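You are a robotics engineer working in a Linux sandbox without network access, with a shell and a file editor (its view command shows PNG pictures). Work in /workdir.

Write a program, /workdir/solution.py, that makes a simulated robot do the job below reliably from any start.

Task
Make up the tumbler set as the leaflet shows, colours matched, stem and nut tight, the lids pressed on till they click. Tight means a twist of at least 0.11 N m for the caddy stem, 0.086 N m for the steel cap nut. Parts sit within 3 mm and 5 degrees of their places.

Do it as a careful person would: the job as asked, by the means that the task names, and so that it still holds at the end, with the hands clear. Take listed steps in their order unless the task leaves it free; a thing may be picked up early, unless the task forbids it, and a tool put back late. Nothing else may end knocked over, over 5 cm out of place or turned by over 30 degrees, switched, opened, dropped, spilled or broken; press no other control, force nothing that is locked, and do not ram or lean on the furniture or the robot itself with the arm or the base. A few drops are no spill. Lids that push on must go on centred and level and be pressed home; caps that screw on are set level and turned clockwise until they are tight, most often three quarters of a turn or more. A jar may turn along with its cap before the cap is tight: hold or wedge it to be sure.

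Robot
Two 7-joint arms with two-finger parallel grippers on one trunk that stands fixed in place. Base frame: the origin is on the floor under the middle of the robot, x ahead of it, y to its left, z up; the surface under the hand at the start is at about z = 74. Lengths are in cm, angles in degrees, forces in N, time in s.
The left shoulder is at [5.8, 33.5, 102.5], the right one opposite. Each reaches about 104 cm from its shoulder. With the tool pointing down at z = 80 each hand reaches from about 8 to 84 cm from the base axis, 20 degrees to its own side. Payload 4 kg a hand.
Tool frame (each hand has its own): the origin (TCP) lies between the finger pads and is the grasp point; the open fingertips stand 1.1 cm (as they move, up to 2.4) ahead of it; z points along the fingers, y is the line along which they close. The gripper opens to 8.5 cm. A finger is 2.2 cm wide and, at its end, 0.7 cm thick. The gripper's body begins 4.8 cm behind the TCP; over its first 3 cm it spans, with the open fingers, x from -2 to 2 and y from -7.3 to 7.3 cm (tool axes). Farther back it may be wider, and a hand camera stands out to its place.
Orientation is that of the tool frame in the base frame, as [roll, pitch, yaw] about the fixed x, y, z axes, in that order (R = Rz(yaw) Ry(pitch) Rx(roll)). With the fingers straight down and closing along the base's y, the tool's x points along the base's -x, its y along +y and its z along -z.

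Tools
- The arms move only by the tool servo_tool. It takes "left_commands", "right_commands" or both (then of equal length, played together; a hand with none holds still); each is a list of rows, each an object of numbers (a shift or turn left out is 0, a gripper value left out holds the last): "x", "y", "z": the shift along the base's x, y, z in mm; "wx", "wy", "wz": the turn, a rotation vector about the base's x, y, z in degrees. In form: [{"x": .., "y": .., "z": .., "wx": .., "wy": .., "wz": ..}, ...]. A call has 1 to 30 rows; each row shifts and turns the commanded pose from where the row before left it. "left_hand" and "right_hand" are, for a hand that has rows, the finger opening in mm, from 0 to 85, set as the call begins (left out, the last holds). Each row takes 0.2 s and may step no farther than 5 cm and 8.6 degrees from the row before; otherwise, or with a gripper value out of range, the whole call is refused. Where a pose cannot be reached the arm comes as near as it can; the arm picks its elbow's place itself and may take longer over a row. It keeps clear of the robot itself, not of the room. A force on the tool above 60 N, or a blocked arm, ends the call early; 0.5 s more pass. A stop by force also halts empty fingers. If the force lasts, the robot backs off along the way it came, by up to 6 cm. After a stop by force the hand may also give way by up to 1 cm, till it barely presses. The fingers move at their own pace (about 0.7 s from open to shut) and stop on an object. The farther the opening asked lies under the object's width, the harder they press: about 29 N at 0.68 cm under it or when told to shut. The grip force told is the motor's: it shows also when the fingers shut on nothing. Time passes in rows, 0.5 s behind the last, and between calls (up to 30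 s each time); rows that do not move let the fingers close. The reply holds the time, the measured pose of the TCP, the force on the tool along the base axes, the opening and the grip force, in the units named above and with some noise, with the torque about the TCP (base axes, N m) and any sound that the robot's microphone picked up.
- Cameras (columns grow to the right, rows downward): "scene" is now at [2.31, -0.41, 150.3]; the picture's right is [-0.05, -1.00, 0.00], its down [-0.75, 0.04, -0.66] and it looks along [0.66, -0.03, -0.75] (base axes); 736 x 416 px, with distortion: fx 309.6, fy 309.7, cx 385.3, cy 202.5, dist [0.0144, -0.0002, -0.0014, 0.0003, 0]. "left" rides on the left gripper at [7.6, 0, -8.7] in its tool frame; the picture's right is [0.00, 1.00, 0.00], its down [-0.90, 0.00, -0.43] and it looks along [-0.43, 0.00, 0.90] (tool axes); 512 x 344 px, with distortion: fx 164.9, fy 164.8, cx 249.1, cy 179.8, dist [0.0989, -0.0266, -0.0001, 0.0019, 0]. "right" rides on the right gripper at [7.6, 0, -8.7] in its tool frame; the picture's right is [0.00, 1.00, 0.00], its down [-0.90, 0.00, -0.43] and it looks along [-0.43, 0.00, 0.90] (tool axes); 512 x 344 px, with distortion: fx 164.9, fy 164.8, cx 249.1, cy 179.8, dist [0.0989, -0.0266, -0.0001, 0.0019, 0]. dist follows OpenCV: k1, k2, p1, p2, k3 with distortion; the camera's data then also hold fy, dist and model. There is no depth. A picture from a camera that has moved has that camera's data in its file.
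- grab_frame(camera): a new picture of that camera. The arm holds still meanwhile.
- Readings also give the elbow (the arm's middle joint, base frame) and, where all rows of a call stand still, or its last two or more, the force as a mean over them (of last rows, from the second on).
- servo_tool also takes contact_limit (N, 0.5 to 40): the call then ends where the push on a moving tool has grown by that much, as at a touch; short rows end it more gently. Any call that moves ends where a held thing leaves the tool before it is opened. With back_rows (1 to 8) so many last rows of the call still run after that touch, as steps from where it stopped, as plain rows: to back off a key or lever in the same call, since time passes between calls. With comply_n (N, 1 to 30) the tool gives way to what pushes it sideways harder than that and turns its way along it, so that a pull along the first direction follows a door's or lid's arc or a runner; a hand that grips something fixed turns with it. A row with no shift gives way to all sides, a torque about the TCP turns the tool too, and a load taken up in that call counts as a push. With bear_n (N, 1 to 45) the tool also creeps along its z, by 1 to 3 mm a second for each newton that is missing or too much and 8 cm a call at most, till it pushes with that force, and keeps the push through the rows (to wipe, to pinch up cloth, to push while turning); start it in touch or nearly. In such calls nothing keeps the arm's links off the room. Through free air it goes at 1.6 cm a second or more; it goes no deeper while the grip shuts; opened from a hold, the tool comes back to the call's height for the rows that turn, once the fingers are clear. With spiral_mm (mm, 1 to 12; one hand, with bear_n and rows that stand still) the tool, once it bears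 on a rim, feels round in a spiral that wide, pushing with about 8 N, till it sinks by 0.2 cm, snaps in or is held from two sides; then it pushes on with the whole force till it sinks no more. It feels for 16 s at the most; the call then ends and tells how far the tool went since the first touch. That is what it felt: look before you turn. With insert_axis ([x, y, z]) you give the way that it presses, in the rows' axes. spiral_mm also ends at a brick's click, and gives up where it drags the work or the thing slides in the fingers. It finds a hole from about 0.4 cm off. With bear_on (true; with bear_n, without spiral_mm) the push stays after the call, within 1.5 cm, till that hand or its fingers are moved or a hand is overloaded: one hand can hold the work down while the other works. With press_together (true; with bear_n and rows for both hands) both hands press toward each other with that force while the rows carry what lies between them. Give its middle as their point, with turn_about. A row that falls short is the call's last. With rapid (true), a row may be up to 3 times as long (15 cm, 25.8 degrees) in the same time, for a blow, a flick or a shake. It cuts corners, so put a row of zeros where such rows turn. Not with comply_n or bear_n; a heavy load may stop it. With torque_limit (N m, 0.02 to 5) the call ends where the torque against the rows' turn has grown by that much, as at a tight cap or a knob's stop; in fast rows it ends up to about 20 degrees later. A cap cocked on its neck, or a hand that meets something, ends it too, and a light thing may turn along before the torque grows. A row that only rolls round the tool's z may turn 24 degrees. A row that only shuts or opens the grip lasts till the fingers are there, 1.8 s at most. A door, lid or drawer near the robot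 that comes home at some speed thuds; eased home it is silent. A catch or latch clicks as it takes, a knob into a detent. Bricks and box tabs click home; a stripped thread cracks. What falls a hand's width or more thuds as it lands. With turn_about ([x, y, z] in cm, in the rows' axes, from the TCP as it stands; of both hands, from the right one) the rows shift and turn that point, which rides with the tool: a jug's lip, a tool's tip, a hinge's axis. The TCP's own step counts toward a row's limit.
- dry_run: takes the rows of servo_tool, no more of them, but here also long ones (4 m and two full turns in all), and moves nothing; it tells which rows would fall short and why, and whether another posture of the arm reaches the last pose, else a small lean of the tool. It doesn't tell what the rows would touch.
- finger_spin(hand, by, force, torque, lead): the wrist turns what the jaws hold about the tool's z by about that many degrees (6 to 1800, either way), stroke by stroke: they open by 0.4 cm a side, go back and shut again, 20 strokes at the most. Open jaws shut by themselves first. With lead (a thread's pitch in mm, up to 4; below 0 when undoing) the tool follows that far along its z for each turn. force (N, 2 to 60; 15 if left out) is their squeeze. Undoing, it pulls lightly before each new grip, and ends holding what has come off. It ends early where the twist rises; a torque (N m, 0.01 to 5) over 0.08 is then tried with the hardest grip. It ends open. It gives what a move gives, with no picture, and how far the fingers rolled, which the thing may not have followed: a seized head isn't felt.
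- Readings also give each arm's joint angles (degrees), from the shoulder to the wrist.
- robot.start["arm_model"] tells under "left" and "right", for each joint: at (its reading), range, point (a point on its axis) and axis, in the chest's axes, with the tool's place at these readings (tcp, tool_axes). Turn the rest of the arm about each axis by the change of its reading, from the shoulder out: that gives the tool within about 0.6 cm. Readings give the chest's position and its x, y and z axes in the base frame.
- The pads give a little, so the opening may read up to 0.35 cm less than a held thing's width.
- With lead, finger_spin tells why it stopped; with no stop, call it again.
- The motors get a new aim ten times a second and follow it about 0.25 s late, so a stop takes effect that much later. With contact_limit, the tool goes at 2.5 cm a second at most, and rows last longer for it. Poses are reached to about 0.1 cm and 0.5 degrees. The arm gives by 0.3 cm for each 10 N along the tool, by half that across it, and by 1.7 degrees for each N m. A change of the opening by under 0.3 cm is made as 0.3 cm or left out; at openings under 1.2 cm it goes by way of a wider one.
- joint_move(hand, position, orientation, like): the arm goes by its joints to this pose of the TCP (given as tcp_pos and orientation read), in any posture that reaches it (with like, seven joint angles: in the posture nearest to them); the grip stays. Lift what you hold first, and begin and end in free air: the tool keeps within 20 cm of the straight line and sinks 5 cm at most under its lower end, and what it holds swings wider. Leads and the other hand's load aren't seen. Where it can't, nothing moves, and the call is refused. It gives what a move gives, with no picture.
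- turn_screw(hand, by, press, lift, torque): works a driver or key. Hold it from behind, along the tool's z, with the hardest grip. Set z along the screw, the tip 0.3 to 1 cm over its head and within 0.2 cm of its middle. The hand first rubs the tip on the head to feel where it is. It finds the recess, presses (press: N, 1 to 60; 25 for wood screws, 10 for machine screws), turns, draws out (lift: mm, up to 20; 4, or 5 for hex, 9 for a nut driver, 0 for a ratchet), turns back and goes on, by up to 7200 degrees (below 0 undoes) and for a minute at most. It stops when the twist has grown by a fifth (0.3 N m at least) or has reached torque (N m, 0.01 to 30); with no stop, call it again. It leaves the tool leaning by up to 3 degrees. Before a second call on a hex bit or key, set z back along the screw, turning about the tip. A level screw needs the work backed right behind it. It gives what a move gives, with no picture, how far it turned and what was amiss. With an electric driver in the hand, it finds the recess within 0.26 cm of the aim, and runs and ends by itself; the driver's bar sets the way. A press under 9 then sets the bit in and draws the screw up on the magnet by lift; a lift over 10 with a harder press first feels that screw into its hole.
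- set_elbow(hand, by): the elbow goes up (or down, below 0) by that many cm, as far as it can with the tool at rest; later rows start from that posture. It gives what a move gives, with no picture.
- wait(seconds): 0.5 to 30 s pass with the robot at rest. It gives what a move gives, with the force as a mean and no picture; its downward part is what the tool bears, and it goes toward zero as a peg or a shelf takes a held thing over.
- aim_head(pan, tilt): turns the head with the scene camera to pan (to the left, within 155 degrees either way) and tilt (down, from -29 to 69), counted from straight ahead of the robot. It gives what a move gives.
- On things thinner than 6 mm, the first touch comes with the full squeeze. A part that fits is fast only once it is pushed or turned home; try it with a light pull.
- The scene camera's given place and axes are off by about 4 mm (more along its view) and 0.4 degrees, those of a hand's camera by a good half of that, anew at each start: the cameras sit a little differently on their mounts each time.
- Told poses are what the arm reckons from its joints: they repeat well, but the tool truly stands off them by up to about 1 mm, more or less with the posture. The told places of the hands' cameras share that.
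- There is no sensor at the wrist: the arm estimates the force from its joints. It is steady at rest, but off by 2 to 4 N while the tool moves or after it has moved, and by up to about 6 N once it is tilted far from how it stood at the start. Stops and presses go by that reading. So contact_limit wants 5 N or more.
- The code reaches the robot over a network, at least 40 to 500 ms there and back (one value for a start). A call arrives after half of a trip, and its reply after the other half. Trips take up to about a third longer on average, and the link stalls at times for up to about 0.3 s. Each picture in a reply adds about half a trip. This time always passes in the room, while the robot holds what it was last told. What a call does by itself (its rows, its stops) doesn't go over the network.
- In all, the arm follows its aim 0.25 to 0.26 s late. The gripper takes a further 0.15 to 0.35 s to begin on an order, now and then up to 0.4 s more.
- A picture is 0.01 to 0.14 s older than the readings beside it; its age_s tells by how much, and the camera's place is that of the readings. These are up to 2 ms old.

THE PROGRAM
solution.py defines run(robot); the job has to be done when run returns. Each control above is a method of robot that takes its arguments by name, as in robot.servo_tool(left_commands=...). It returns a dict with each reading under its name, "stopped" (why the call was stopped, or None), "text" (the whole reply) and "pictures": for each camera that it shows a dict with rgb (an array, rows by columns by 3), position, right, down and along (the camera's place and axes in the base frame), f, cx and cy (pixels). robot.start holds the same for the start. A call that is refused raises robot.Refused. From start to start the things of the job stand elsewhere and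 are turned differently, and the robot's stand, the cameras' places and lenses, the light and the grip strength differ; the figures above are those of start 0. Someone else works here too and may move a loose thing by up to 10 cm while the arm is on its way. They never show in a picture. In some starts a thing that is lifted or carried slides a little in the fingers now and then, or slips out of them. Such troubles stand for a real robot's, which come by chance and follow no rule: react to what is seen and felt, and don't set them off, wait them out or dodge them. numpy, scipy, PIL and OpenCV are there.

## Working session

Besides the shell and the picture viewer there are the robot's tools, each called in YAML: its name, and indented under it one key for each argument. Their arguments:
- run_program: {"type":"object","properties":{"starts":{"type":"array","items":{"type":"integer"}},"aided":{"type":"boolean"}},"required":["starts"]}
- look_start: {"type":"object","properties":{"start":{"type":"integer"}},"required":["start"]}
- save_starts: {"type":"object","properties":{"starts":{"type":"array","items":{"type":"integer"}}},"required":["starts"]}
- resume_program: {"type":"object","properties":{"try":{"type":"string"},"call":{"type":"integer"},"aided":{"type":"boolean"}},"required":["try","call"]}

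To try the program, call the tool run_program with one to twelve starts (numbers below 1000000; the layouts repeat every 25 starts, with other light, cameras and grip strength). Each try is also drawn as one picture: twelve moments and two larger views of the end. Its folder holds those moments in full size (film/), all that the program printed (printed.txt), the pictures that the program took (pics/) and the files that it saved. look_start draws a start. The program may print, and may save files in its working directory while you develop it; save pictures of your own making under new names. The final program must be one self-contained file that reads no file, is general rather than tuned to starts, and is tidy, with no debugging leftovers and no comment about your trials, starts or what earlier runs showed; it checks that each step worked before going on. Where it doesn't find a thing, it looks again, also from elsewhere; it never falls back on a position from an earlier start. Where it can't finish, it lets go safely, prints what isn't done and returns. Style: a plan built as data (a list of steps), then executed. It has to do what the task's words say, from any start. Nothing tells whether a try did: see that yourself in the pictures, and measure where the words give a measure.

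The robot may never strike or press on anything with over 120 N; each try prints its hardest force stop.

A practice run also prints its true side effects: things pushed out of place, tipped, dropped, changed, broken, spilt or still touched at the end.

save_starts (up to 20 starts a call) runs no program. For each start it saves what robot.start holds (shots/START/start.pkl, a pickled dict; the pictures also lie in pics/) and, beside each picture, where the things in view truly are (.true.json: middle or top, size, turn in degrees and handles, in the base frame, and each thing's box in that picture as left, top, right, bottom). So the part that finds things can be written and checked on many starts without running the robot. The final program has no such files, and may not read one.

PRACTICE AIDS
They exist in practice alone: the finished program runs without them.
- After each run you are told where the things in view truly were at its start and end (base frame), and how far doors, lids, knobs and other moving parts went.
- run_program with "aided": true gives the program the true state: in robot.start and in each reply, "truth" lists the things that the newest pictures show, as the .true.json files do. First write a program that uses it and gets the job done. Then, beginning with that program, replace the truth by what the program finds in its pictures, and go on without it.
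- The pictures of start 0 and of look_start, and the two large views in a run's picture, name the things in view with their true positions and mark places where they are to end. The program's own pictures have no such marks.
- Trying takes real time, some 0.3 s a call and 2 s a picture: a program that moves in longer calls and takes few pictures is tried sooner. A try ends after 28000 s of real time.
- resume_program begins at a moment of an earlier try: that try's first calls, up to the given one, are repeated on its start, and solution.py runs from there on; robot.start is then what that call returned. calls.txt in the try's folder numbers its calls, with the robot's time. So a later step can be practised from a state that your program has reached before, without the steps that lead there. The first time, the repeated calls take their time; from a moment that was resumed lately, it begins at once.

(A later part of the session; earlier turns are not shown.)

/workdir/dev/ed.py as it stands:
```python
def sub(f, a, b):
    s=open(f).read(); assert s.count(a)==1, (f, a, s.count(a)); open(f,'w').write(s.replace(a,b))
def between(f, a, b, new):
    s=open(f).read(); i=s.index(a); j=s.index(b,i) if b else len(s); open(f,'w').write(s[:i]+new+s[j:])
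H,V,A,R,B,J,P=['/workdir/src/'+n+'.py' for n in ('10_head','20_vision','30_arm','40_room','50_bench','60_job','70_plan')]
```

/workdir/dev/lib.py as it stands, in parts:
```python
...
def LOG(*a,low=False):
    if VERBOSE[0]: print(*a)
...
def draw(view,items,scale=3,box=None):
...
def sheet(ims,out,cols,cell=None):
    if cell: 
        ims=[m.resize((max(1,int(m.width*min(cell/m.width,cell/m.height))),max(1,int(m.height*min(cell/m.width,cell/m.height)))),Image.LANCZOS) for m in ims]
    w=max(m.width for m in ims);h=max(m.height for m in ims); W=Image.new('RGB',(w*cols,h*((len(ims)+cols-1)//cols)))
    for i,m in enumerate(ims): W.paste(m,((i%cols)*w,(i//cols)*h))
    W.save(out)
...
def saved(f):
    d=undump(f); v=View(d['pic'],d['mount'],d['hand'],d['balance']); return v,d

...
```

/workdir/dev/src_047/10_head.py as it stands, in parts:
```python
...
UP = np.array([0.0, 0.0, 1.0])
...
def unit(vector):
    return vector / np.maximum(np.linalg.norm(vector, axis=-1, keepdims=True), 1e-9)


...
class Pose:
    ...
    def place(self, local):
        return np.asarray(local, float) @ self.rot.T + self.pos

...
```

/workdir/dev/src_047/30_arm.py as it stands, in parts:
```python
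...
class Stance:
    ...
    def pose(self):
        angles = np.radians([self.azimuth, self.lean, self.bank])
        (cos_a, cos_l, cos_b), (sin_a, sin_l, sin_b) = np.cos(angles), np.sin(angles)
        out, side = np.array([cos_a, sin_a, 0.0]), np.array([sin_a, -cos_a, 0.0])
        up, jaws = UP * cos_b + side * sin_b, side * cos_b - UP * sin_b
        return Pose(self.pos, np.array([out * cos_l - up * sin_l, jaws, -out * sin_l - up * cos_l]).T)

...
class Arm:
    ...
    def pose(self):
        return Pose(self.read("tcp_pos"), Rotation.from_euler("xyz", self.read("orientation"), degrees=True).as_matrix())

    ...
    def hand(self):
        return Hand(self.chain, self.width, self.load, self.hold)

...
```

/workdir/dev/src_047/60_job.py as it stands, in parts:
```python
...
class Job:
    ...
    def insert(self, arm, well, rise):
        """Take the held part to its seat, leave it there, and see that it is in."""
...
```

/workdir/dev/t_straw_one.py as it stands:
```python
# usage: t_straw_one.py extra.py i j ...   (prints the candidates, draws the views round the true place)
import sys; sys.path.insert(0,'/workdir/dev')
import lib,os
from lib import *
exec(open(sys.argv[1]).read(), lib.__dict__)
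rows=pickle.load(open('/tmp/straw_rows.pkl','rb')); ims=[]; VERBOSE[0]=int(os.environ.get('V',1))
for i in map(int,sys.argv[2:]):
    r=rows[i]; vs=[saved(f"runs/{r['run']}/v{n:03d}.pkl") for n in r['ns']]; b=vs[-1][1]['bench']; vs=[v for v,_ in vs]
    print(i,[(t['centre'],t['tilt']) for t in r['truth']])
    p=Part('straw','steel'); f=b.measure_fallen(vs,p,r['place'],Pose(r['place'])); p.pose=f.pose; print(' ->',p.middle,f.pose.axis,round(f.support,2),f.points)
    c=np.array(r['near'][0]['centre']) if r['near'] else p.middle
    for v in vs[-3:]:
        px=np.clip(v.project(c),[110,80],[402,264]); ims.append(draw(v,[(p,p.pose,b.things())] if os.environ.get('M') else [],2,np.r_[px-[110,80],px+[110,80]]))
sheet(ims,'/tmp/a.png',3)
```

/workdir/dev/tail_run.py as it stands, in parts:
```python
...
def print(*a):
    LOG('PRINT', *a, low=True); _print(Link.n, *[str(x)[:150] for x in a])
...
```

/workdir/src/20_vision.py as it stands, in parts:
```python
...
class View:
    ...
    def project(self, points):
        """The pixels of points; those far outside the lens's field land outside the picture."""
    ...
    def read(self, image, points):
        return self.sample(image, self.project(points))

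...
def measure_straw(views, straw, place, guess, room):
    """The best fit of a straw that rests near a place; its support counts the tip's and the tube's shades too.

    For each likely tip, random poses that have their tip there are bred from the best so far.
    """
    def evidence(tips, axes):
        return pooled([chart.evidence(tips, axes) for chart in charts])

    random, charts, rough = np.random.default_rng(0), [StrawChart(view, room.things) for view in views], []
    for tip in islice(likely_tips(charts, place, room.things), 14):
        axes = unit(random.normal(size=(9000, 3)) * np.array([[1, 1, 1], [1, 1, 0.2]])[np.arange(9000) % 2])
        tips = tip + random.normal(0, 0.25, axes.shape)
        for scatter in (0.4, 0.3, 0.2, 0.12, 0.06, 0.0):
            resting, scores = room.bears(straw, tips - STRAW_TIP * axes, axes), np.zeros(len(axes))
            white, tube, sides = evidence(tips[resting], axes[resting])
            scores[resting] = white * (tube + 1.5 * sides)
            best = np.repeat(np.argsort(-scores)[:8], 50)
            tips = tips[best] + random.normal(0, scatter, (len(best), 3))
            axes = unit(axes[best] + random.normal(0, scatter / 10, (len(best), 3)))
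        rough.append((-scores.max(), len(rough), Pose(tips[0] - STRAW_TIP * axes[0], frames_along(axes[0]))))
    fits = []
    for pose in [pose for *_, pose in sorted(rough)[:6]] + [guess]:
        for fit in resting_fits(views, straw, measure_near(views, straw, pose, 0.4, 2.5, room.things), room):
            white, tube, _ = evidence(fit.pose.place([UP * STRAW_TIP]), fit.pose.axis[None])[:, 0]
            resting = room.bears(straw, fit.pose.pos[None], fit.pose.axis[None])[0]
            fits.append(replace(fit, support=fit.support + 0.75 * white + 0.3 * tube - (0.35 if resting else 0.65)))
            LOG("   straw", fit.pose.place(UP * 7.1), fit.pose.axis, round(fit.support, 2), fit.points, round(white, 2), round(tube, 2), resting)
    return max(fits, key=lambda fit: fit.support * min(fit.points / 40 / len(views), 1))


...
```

```bash
cd /workdir; export OMP_NUM_THREADS=1; cat > /tmp/e1.py <<'E'
exec(open('dev/ed.py').read())
sub(V,'''        axes = unit(random.normal(size=(9000, 3)) * np.array([[1, 1, 1], [1, 1, 0.2]])[np.arange(9000) % 2])
''','''        axes = unit(random.normal([[0, 0, 0], [0, 0, 0], [0, 0, 5]], [[1, 1, 1], [1, 1, 0.2], [1, 1, 0]], (4500, 3, 3)).reshape(-1, 3))
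''')
sub(V,'''    For each likely tip, random poses that have their tip there are bred from the best so far.''','''    For each likely tip, poses that have their tip there are drawn (any way, lying or standing) and bred from the best.''')
sub(V,'''        rough.append((-scores.max()''','''        LOG("   bred", tip, tips[0], axes[0], round(scores.max(), 3))
        rough.append((-scores.max()''')
E
python /tmp/e1.py; python dev/t_straw_one.py /tmp/none.py 234 145 | cut -c1-100 | awk '!/bred/ || $NF>0.05'
```

```text
234 [([53.3, 1.1, 83.1], 11)]
   bred [53.36  2.47 88.9 ] [52.84  2.61 89.05] [ 0.43 -0.12  0.89] 0.312
   bred [51.61  3.87 85.75] [50.97  3.96 85.89] [0.39 0.14 0.91] 0.182
   bred [58.61  0.02 85.05] [57.26 -0.02 84.78] [ 0.88 -0.42 -0.24] 0.148
   bred [53.71  1.77 89.95] [52.83  2.6  89.06] [ 0.43 -0.13  0.89] 0.316
   bred [47.76 -9.43 77.  ] [ 47.8  -10.04  76.78] [-0.13  0.98  0.16] 0.217
   bred [47.06 -9.78 75.6 ] [ 47.66 -10.14  76.48] [-0.16  0.98  0.08] 0.193
   bred [ 46.71 -10.48  74.55] [ 46.35 -10.79  74.18] [-0.3   0.94 -0.14] 0.182
   bred [52.66  2.82 87.85] [52.86  2.51 89.01] [ 0.39 -0.04  0.92] 0.29
   bred [54.76  1.42 86.1 ] [53.74  1.77 87.25] [-0.87  0.26  0.43] 0.196
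   bred [ 46.36 -15.73  74.55] [ 46.16 -15.94  74.09] [-0.29  0.95 -0.14] 0.143
   bred [ 46.36 -13.98  74.55] [ 46.87 -14.2   74.39] [-1.    0.09 -0.04] 0.186
   bred [57.21  0.02 85.05] [57.46 -0.07 83.97] [ 0.8  -0.34 -0.49] 0.19
   bred [52.31  3.52 86.8 ] [52.38  2.99 87.81] [ 0.21 -0.03  0.98] 0.157
   bred [ 48.11 -10.48  75.95] [ 47.83 -10.04  76.76] [-0.12  0.98  0.14] 0.212
   straw [50.64  2.92 83.59] [ 0.44 -0.14  0.89] 0.26 276 0.27 0.14 True
   straw [50.88  2.84 83.3 ] [ 0. -0.  1.] 0.26 280 0.04 0.18 True
   straw [50.72  2.62 83.3 ] [ 0. -0. -1.] 0.33 237 0.0 0.18 True
   straw [50.65  2.88 83.58] [ 0.44 -0.14  0.89] 0.29 275 0.28 0.14 True
   straw [50.88  2.81 83.3 ] [-0. -0.  1.] 0.25 280 0.04 0.18 True
   straw [50.69  2.63 83.3 ] [-0. -0. -1.] 0.33 240 0.01 0.19 True
   straw [50.86  2.72 83.42] [ 0.35 -0.06  0.93] 0.36 283 0.37 0.13 True
   straw [51.22  2.41 83.3 ] [0. 0. 1.] 0.26 242 0.08 0.15 True
   straw [50.67  2.64 83.3 ] [-0.  0. -1.] 0.31 241 0.02 0.19 True
   straw [ 49.08 -16.26  75.61] [-0.05  0.98  0.18] 0.28 353 0.08 0.39 False
   straw [ 49.53 -16.42  75.7 ] [ 0.01 -1.    0.04] 0.43 304 0.0 0.21 True
   straw [ 49.12 -16.21  75.53] [-0.04  0.98  0.18] 0.27 348 0.09 0.39 False
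   straw [ 49.54 -16.41  75.7 ] [ 0.01 -1.    0.04] 0.44 300 0.0 0.21 True
   straw [58.65 -0.11 84.78] [-0.85  0.3   0.43] 0.3 242 0.26 0.16 True
   straw [53.36  0.85 81.86] [-0.01 -0.    1.  ] 0.34 179 0.09 0.07 False
 -> [50.86  2.72 83.42] [ 0.35 -0.06  0.93] 0.33 283
145 [([54.8, -13.0, 83.1], 14)]
   bred [ 57.01 -12.28  88.9 ] [ 57.07 -12.3   88.35] [ 0.11 -0.32  0.94] 0.144
   bred [ 57.01 -12.28  87.5 ] [ 57.09 -12.31  88.3 ] [ 0.12 -0.49  0.86] 0.161
   bred [ 55.61 -12.98  89.6 ] [ 55.8  -13.15  89.08] [-0.07 -0.11  0.99] 0.185
   bred [ 52.11 -19.98  84.  ] [ 51.67 -20.27  83.07] [0.3  0.63 0.71] 0.164
   bred [ 53.51 -22.78  86.45] [ 53.49 -22.99  86.08] [ 0.36 -0.88  0.32] 0.142
   bred [ 51.41 -18.93  82.6 ] [ 51.2  -19.34  82.01] [0.24 0.81 0.54] 0.183
   bred [ 52.81 -21.38  85.05] [ 52.75 -21.31  85.11] [ 0.37 -0.78  0.5 ] 0.156
   bred [ 54.21 -13.68  90.3 ] [ 54.78 -13.79  90.22] [-0.5  -0.41  0.76] 0.135
   bred [ 55.61 -12.98  88.2 ] [ 55.76 -13.02  89.01] [-0.09 -0.11  0.99] 0.184
   bred [ 51.41 -20.68  82.95] [ 51.42 -19.8   82.44] [0.22 0.85 0.48] 0.163
   bred [ 52.81 -23.13  85.4 ] [ 53.07 -23.02  85.52] [-0.26 -0.94 -0.23] 0.148
   bred [ 52.81 -14.38  90.3 ] [ 53.58 -14.07  91.02] [-0.88 -0.18  0.43] 0.127
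   bred [ 51.06 -19.98  81.9 ] [ 51.2  -19.36  82.02] [0.25 0.79 0.56] 0.179
   bred [ 51.06 -18.23  81.55] [ 51.17 -19.27  81.88] [0.21 0.86 0.47] 0.177
   straw [ 56.42 -12.35  83.3 ] [-0.14 -0.13  0.98] 0.44 304 0.2 0.14 True
   straw [ 56.62 -12.47  83.3 ] [ 0. -0.  1.] 0.46 194 0.08 0.16 True
   straw [ 56.64 -12.41  83.3 ] [-0. -0. -1.] 0.6 172 0.0 0.25 True
   straw [ 56.47 -12.32  83.36] [-0.15 -0.14  0.98] 0.44 304 0.19 0.14 True
   straw [ 56.62 -12.44  83.3 ] [-0.  0.  1.] 0.48 196 0.08 0.16 True
   straw [ 56.64 -12.4   83.3 ] [-0. -0. -1.] 0.6 173 0.0 0.25 True
   straw [ 50.15 -23.97  78.52] [0.25 0.79 0.56] 0.25 289 0.1 0.17 True
   straw [ 50.11 -24.05  78.35] [0.27 0.77 0.58] 0.22 301 0.02 0.16 True
   straw [ 50.15 -24.22  78.93] [0.26 0.83 0.49] 0.23 288 0.09 0.26 True
   straw [ 50.27 -23.19  78.83] [0.32 0.64 0.7 ] 0.29 280 0.04 0.17 True
   straw [ 53.62 -12.66  82.42] [-0.   -0.07  1.  ] 0.37 245 0.0 0.03 False
   straw [ 53.65 -12.78  83.3 ] [ 0. -0.  1.] 0.45 267 0.0 0.04 True
   straw [ 53.51 -12.24  83.3 ] [ 0. -0. -1.] 0.41 218 0.0 0.04 False
 -> [ 56.64 -12.41  83.3 ] [-0. -0. -1.] 0.32 172
```

```bash
cd /workdir; export OMP_NUM_THREADS=1; cp /tmp/v_c.py src/20_vision.py; bash dev/lg.sh 048_start118 1386 1450 140 | grep -E "load|far|foot|lower|fitted|contact" | cut -c1-120; cat > /tmp/c4.py <<'E'
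import sys; sys.path.insert(0,'/workdir/dev')
from lib import *
ims=[]
for n in (1389,1393,1401,1409,1432,1439):
    v,d=saved(f'runs/048_start118/v{n}.pkl'); p=d['load']; pose=v.hand[0]@d['hold']; b=d['bench']
    t=min((t for t in d['truth'] if 'straw' in t['name']),key=lambda t:np.linalg.norm(t['centre']-pose.place(UP*7.1)))
    print(n,pose.place(UP*7.1),round(pose.tilt,1),t['centre'],t['tilt'])
    px=v.project(pose.pos); ims.append(draw(v,[(p,pose,[])],5,np.r_[px-[40,30],px+[40,50]]))
sheet(ims,'/tmp/a.png',3)
E
python /tmp/c4.py
```

```text
 1387 2742 load straw 0.67 88 [ 0.01 0.06 -0.01] 0.3
 1387 2742 fitted purple lid [-0.11 -0.1 -0.01] 0.1 0.81 88
! 1389 2744 foot [-1.43 0.38 0.08] 14
! 1391 2746 foot [ 0.38 -0.31 0. ] 16
! 1393 2748 foot [-0.14 0.07 0. ] 15
 1397 2756 servo l {'contact_limit': 6} [61.96, 3.09, 99.79] F [1.4, -1.2, 2.4] w 1.17 26.3 stopped in row 8 (left hand)
! 1397 2756 lower straw 9.97
 1399 2757 load straw 0.68 88 [0.07 0.13 0. ] 0.51
 1399 2757 fitted purple lid [ 0.01 -0.09 -0.02] 0.2 0.92 88
! 1401 2759 foot [0.14 0.12 0. ] 15
 1405 2766 servo l {'contact_limit': 6} [62.0, 3.14, 99.79] F [1.6, -2.1, 1.5] w 1.17 26.6 stopped in row 8 (left hand):
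! 1405 2766 lower straw 9.97
 1407 2767 load straw 0.71 89 [-0.17 0.12 -0.02] 0.56
 1407 2767 fitted purple lid [ 0.01 -0.02 -0.01] 0.3 0.92 85
! 1409 2769 foot [-0.24 0.14 0. ] 15
 1412 2775 servo l {'contact_limit': 6} [62.04, 2.92, 99.78] F [0.9, -2.2, 2.2] w 1.17 26.8 stopped in row 9 (left hand)
! 1412 2775 lower straw 9.94
 1414 2776 load straw 0.69 89 [-0.09 0.13 -0.01] 0.33
 1414 2776 fitted purple lid [ 0.01 -0.01 -0.02] 0.4 0.95 86
! 1416 2778 foot [-0.05 0.1 0. ] 15
 1420 2785 servo l {'contact_limit': 6} [62.01, 3.15, 99.8] F [1.3, -2.1, 2.4] w 1.17 26.5 stopped in row 8 (left hand):
! 1420 2785 lower straw 9.95
 1422 2786 load straw 0.6 91 [-0.15 0.11 -0.04] 0.51
 1422 2786 fitted purple lid [-0.01 -0.02 -0. ] 0.5 0.91 80
! 1424 2788 foot [-0.14 0.14 0. ] 15
 1428 2795 servo l {'contact_limit': 6} [61.77, 3.0, 99.81] F [1.3, -1.4, 0.5] w 1.17 26.7 stopped in row 8 (left hand):
! 1428 2795 lower straw 9.91
 1430 2796 load straw 0.64 91 [-0.14 0.13 -0.03] 0.46
 1430 2796 fitted purple lid [ 0.02 -0.01 -0.02] 0.6 0.93 84
! 1432 2798 foot [-0.14 0.14 0. ] 15
 1435 2804 servo l {'contact_limit': 6} [62.2, 2.81, 99.79] F [1.3, -0.9, 3.2] w 1.17 27.3 stopped in row 9 (left hand):
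! 1435 2804 lower straw 9.86
 1437 2805 load straw 0.67 91 [-0.17 0.1 -0.03] 0.87
 1437 2805 fitted purple lid [-0.01 -0.03 -0.04] 0.6 0.89 85
! 1439 2807 foot [-0.24 0.07 0. ] 14
 1443 2814 servo l {'contact_limit': 6} [61.89, 2.51, 98.97] F [1.7, -2.1, 0.5] w 1.17 26.6 
 1444 2820 servo l {'contact_limit': 6} [61.88, 2.53, 89.82] F [-0.3, -1.3, 5.3] w 1.17 26.2 
 1444 2820 lower straw -0.14
 1447 2822 fitted straw [-0.01 0.04 0.01] 0.1 0.83 59
 1447 2822 STEP 23 put the far right straw in cpu 341
1389 [60.79  3.86 93.7 ] 0.3 [60.7, 3.3, 93.8] 3
1393 [60.87  3.81 93.68] 0.2 [60.9, 3.7, 93.7] 2
1401 [60.77  3.75 93.74] 0.3 [60.8, 3.8, 93.8] 3
1409 [60.87  3.67 93.68] 0.4 [60.9, 3.5, 93.7] 1
1432 [60.93  3.75 93.71] 0.9 [60.9, 3.6, 93.9] 2
1439 [60.97  3.66 93.58] 0.8 [60.9, 3.5, 93.8] 2
```

View /tmp/a.png

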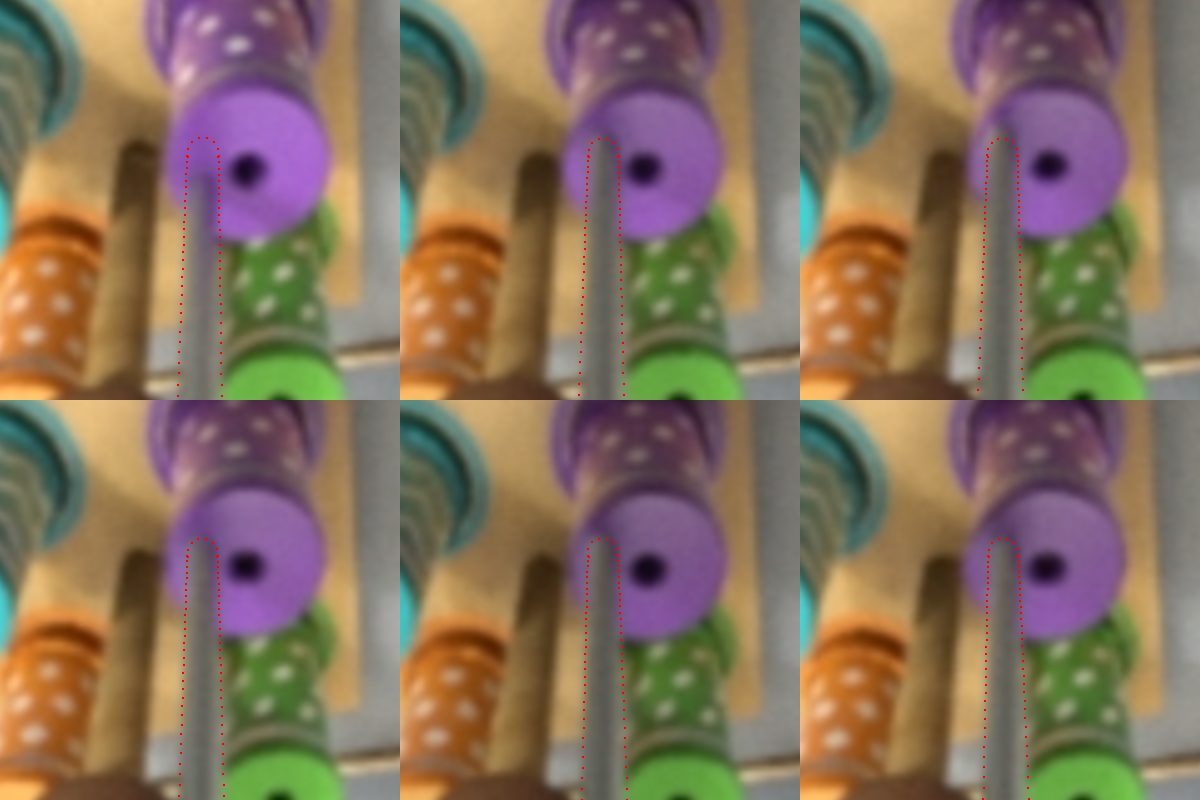

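```bash
cd /workdir; for s in 110 111 114 117 118 119; do grep -E "lower straw|STEP 2[2-6]" runs/048_start$s/log.txt | awk '/STEP/{printf " |"; next}{printf " %s", $NF}'; echo; done; grep -h "drag" runs/048_start*/log.txt | head; sed -n 1,17p src/10_head.py; sed -n 80,204p src/10_head.py; sed -n 320,360p src/10_head.py
```

```text
 | | -0.05 | | -0.08 |
 | 10.01 -0.11 | 9.9 9.92 -0.08 | 9.93 9.94 -0.08 |
 | | 0.06 | 10.05 10.08 10.11 10.11 10.1 10.14 0.12 |
 | 0.26 | -0.05 | | 10.0 9.94 9.88 9.9 9.91 9.92 -0.06 |
 | 9.97 9.97 9.94 9.95 9.91 9.86 -0.14 | 10.03 -0.05 | | 10.03 10.0 -0.02 |
 | 10.07 9.99 9.95 9.97 9.96 9.95 -0.13 | 0.04 | 9.88 9.82 9.82 9.82 9.84 9.85 -0.18 | |
! 1364 2809 drag straw left [ 81.82 -12.65  79.04 129.8   35.1   -0.  ] [0.09 5.   0.  ]
"""Make up the tumbler set: stem, grip, nut, boots, tumblers, lids and straws, in the leaflet's order.

Lengths are in cm, angles in degrees, forces in N; places are in the base frame unless said otherwise.
"""
import math
from copy import copy
from dataclasses import dataclass, field, replace
from functools import cache
from itertools import islice, permutations, product

import cv2
import numpy as np
from scipy.ndimage import binary_erosion, binary_fill_holes, gaussian_filter1d, maximum_filter
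from scipy.sparse.csgraph import dijkstra
from scipy.spatial import KDTree
from scipy.spatial.transform import Rotation

CUPS = ("boot", "tumbler")
SNUG = ("boot", "tumbler", "lid")  # once fitted, these have so little play that they tell where the caddy is

# Hue, saturation and brightness (as a multiple of the table's) after white balance.
TINTS = {
    "purple": ((255, 305), (0.22, 2), (0.2, 9)),
    "green": ((78, 135), (0.22, 2), (0.2, 9)),
    "teal": ((158, 198), (0.24, 2), (0.2, 9)),
    "orange": ((12, 35), (0.56, 2), (0.3, 9)),
    "brown": ((8, 29), (0.28, 0.7), (0.25, 1.45)),
    "wood": ((29, 52), (0.26, 0.8), (0.5, 9)),
}


class Trouble(Exception):
    """A step did not work out; it may be tried again."""


def turn(vector):
    """The rotation matrix of a rotation vector in degrees."""
    return Rotation.from_rotvec(vector, degrees=True).as_matrix()


def unit(vector):
    return vector / np.maximum(np.linalg.norm(vector, axis=-1, keepdims=True), 1e-9)


def angle_between(first, second):
    return math.degrees(math.acos(min(max(unit(first) @ unit(second), -1), 1)))


def bearing_of(vector):
    return math.degrees(math.atan2(vector[1], vector[0]))


def wrap(angle):
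    return (angle + 180.0) % 360.0 - 180.0


def flat(vector):
    """The horizontal length of a vector, or of each of many."""
    return np.linalg.norm(np.asarray(vector)[..., :2], axis=-1)


def ring(count):
    """Horizontal unit vectors spread evenly round a circle."""
    angles = (np.arange(count) + 0.5) * 2 * math.pi / count
    return np.stack([np.cos(angles), np.sin(angles), np.zeros(count)], axis=1)


def grid(*axes):
    return np.stack(np.meshgrid(*axes, indexing="ij"), axis=-1).reshape(-1, len(axes))


def steps(half, step):
    """Evenly spaced values from about -half to half, zero among them."""
    count = int(round(half / step))
    return np.arange(-count, count + 1) * step


def tip_reach(width):
    """How far the fingertips stand ahead of the TCP at an opening."""
    return 1.1 + 0.94 * (math.sqrt(5.715 ** 2 - (width / 2 - 0.5) ** 2) - 4.31)


def hand_boxes(width):
    """The gripper at an opening, as boxes (lower corner, upper corner) in the tool frame."""
    half, tip = width / 2, tip_reach(width)
    finger = [((-1.1, half, tip - 1.5), (1.1, half + 0.8, tip)),
              ((-1.1, half, tip - 3.8), (1.1, half + 1.2, tip - 1.5)),
              ((-1.8, half - 0.2, tip - 5.2), (1.8, half + 3.2, tip - 3.8)),
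              ((-2.0, max(half - 1.6, 0), -7.8), (2.0, min(half + 4.4, 7.3), tip - 5.2))]
    mirrored = [((lo[0], -hi[1], lo[2]), (hi[0], -lo[1], hi[2])) for lo, hi in finger]
    body = [((-2.0, -3.6, -7.8), (2.0, 3.6, -4.8)),
            ((-2.0, -7.3, -10.3), (2.0, 7.3, -6.8)),
            ((-5.9, -2.3, -12.2), (-3.0, 2.3, -8.3)),
            ((-3.8, -2.2, -22.0), (3.8, 2.2, -10.2)),
            ((-2.2, -3.8, -22.0), (2.2, 3.8, -10.2)),
            ((-4.8, -6.0, -36.0), (4.8, 6.0, -21.0)),
            ((3.0, -4.7, -17.5), (8.5, 4.7, -13.5)),
            ((5.7, -2.3, -11.8), (10.4, 2.3, -7.8))]
    return np.array(finger + mirrored + body, float)


def hand_corners(width):
    return hand_boxes(width)[:, grid([0, 1], [0, 1], [0, 1]), [0, 1, 2]].reshape(-1, 3)


@dataclass
class Pose:
    pos: np.ndarray
    rot: np.ndarray = field(default_factory=lambda: np.eye(3))

    @property
    def axis(self):
        return self.rot[:, 2]

    @property
    def tilt(self):
        return angle_between(self.axis, UP)

    @property
    def yaw(self):
        return bearing_of(self.rot[:, 0])

    def tilt_toward(self, azimuth):
        return math.degrees(math.atan2(self.axis @ turn(UP * azimuth)[:, 0], self.axis[2]))

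    def place(self, local):
        return np.asarray(local, float) @ self.rot.T + self.pos

    def local(self, points):
        return (np.asarray(points, float) - self.pos) @ self.rot

    def inverse(self):
        return Pose(-self.pos @ self.rot, self.rot.T)

    def shifted(self, by):
        return Pose(self.pos + by, self.rot)

    def __matmul__(self, other):
        return Pose(self.place(other.pos), self.rot @ other.rot)


@dataclass(eq=False)
                points.append(seat.place(own_points))
                tangents.append(own_tangents @ seat.rot.T)
        points, tangents = np.concatenate(points), np.concatenate(tangents)
        hidden = self.blocks(points, eye, -0.07)
        for part, seat in seats:
            hidden |= part.blocks(seat.local(points), seat.local(eye), -0.07 if part.kind in SNUG else 0.15)
        return points[~hidden], tangents[~hidden]

    def hulls(self, margin):
        sides = np.linspace(-1, 1, 5) * (CADDY_HALF + margin)
        return [self.pose.place(grid(sides, sides, [TABLE - CADDY_TOP, 0]))]

    def skin(self):
        return self.pose.place([UP * STUD_HEIGHT])

    @staticmethod
    def blocks(points, eye, margin):
        """Which of the points (in the caddy's frame) lie under its top as seen from the eye."""
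        crossing = points + (eye - points) * (-points[:, 2] / (eye[2] - points[:, 2]))[:, None]
        return (points[:, 2] < margin) & (abs(crossing[:, :2]).max(axis=1) < CADDY_HALF + margin)


@dataclass
class Band:
    """A narrow strip of one colour along some points, with a depth under them: a rim, an edge or a ring."""
    colour: str
    points: np.ndarray
    depth: float

    def hulls(self, margin):
        sides = [-0.3 - margin, 0.3 + margin]
        return self.points[:, None] + grid(sides, sides, [-self.depth, 0])


def square_outline(half, step):
    """Points along the sides of a rectangle with these half lengths."""
    along_x, along_y = np.arange(-half[0], half[0], step), np.arange(-half[1], half[1], step)
    return np.concatenate([grid(along_x, [-half[1], half[1]], [0]), grid([-half[0], half[0]], along_y, [0])])
```

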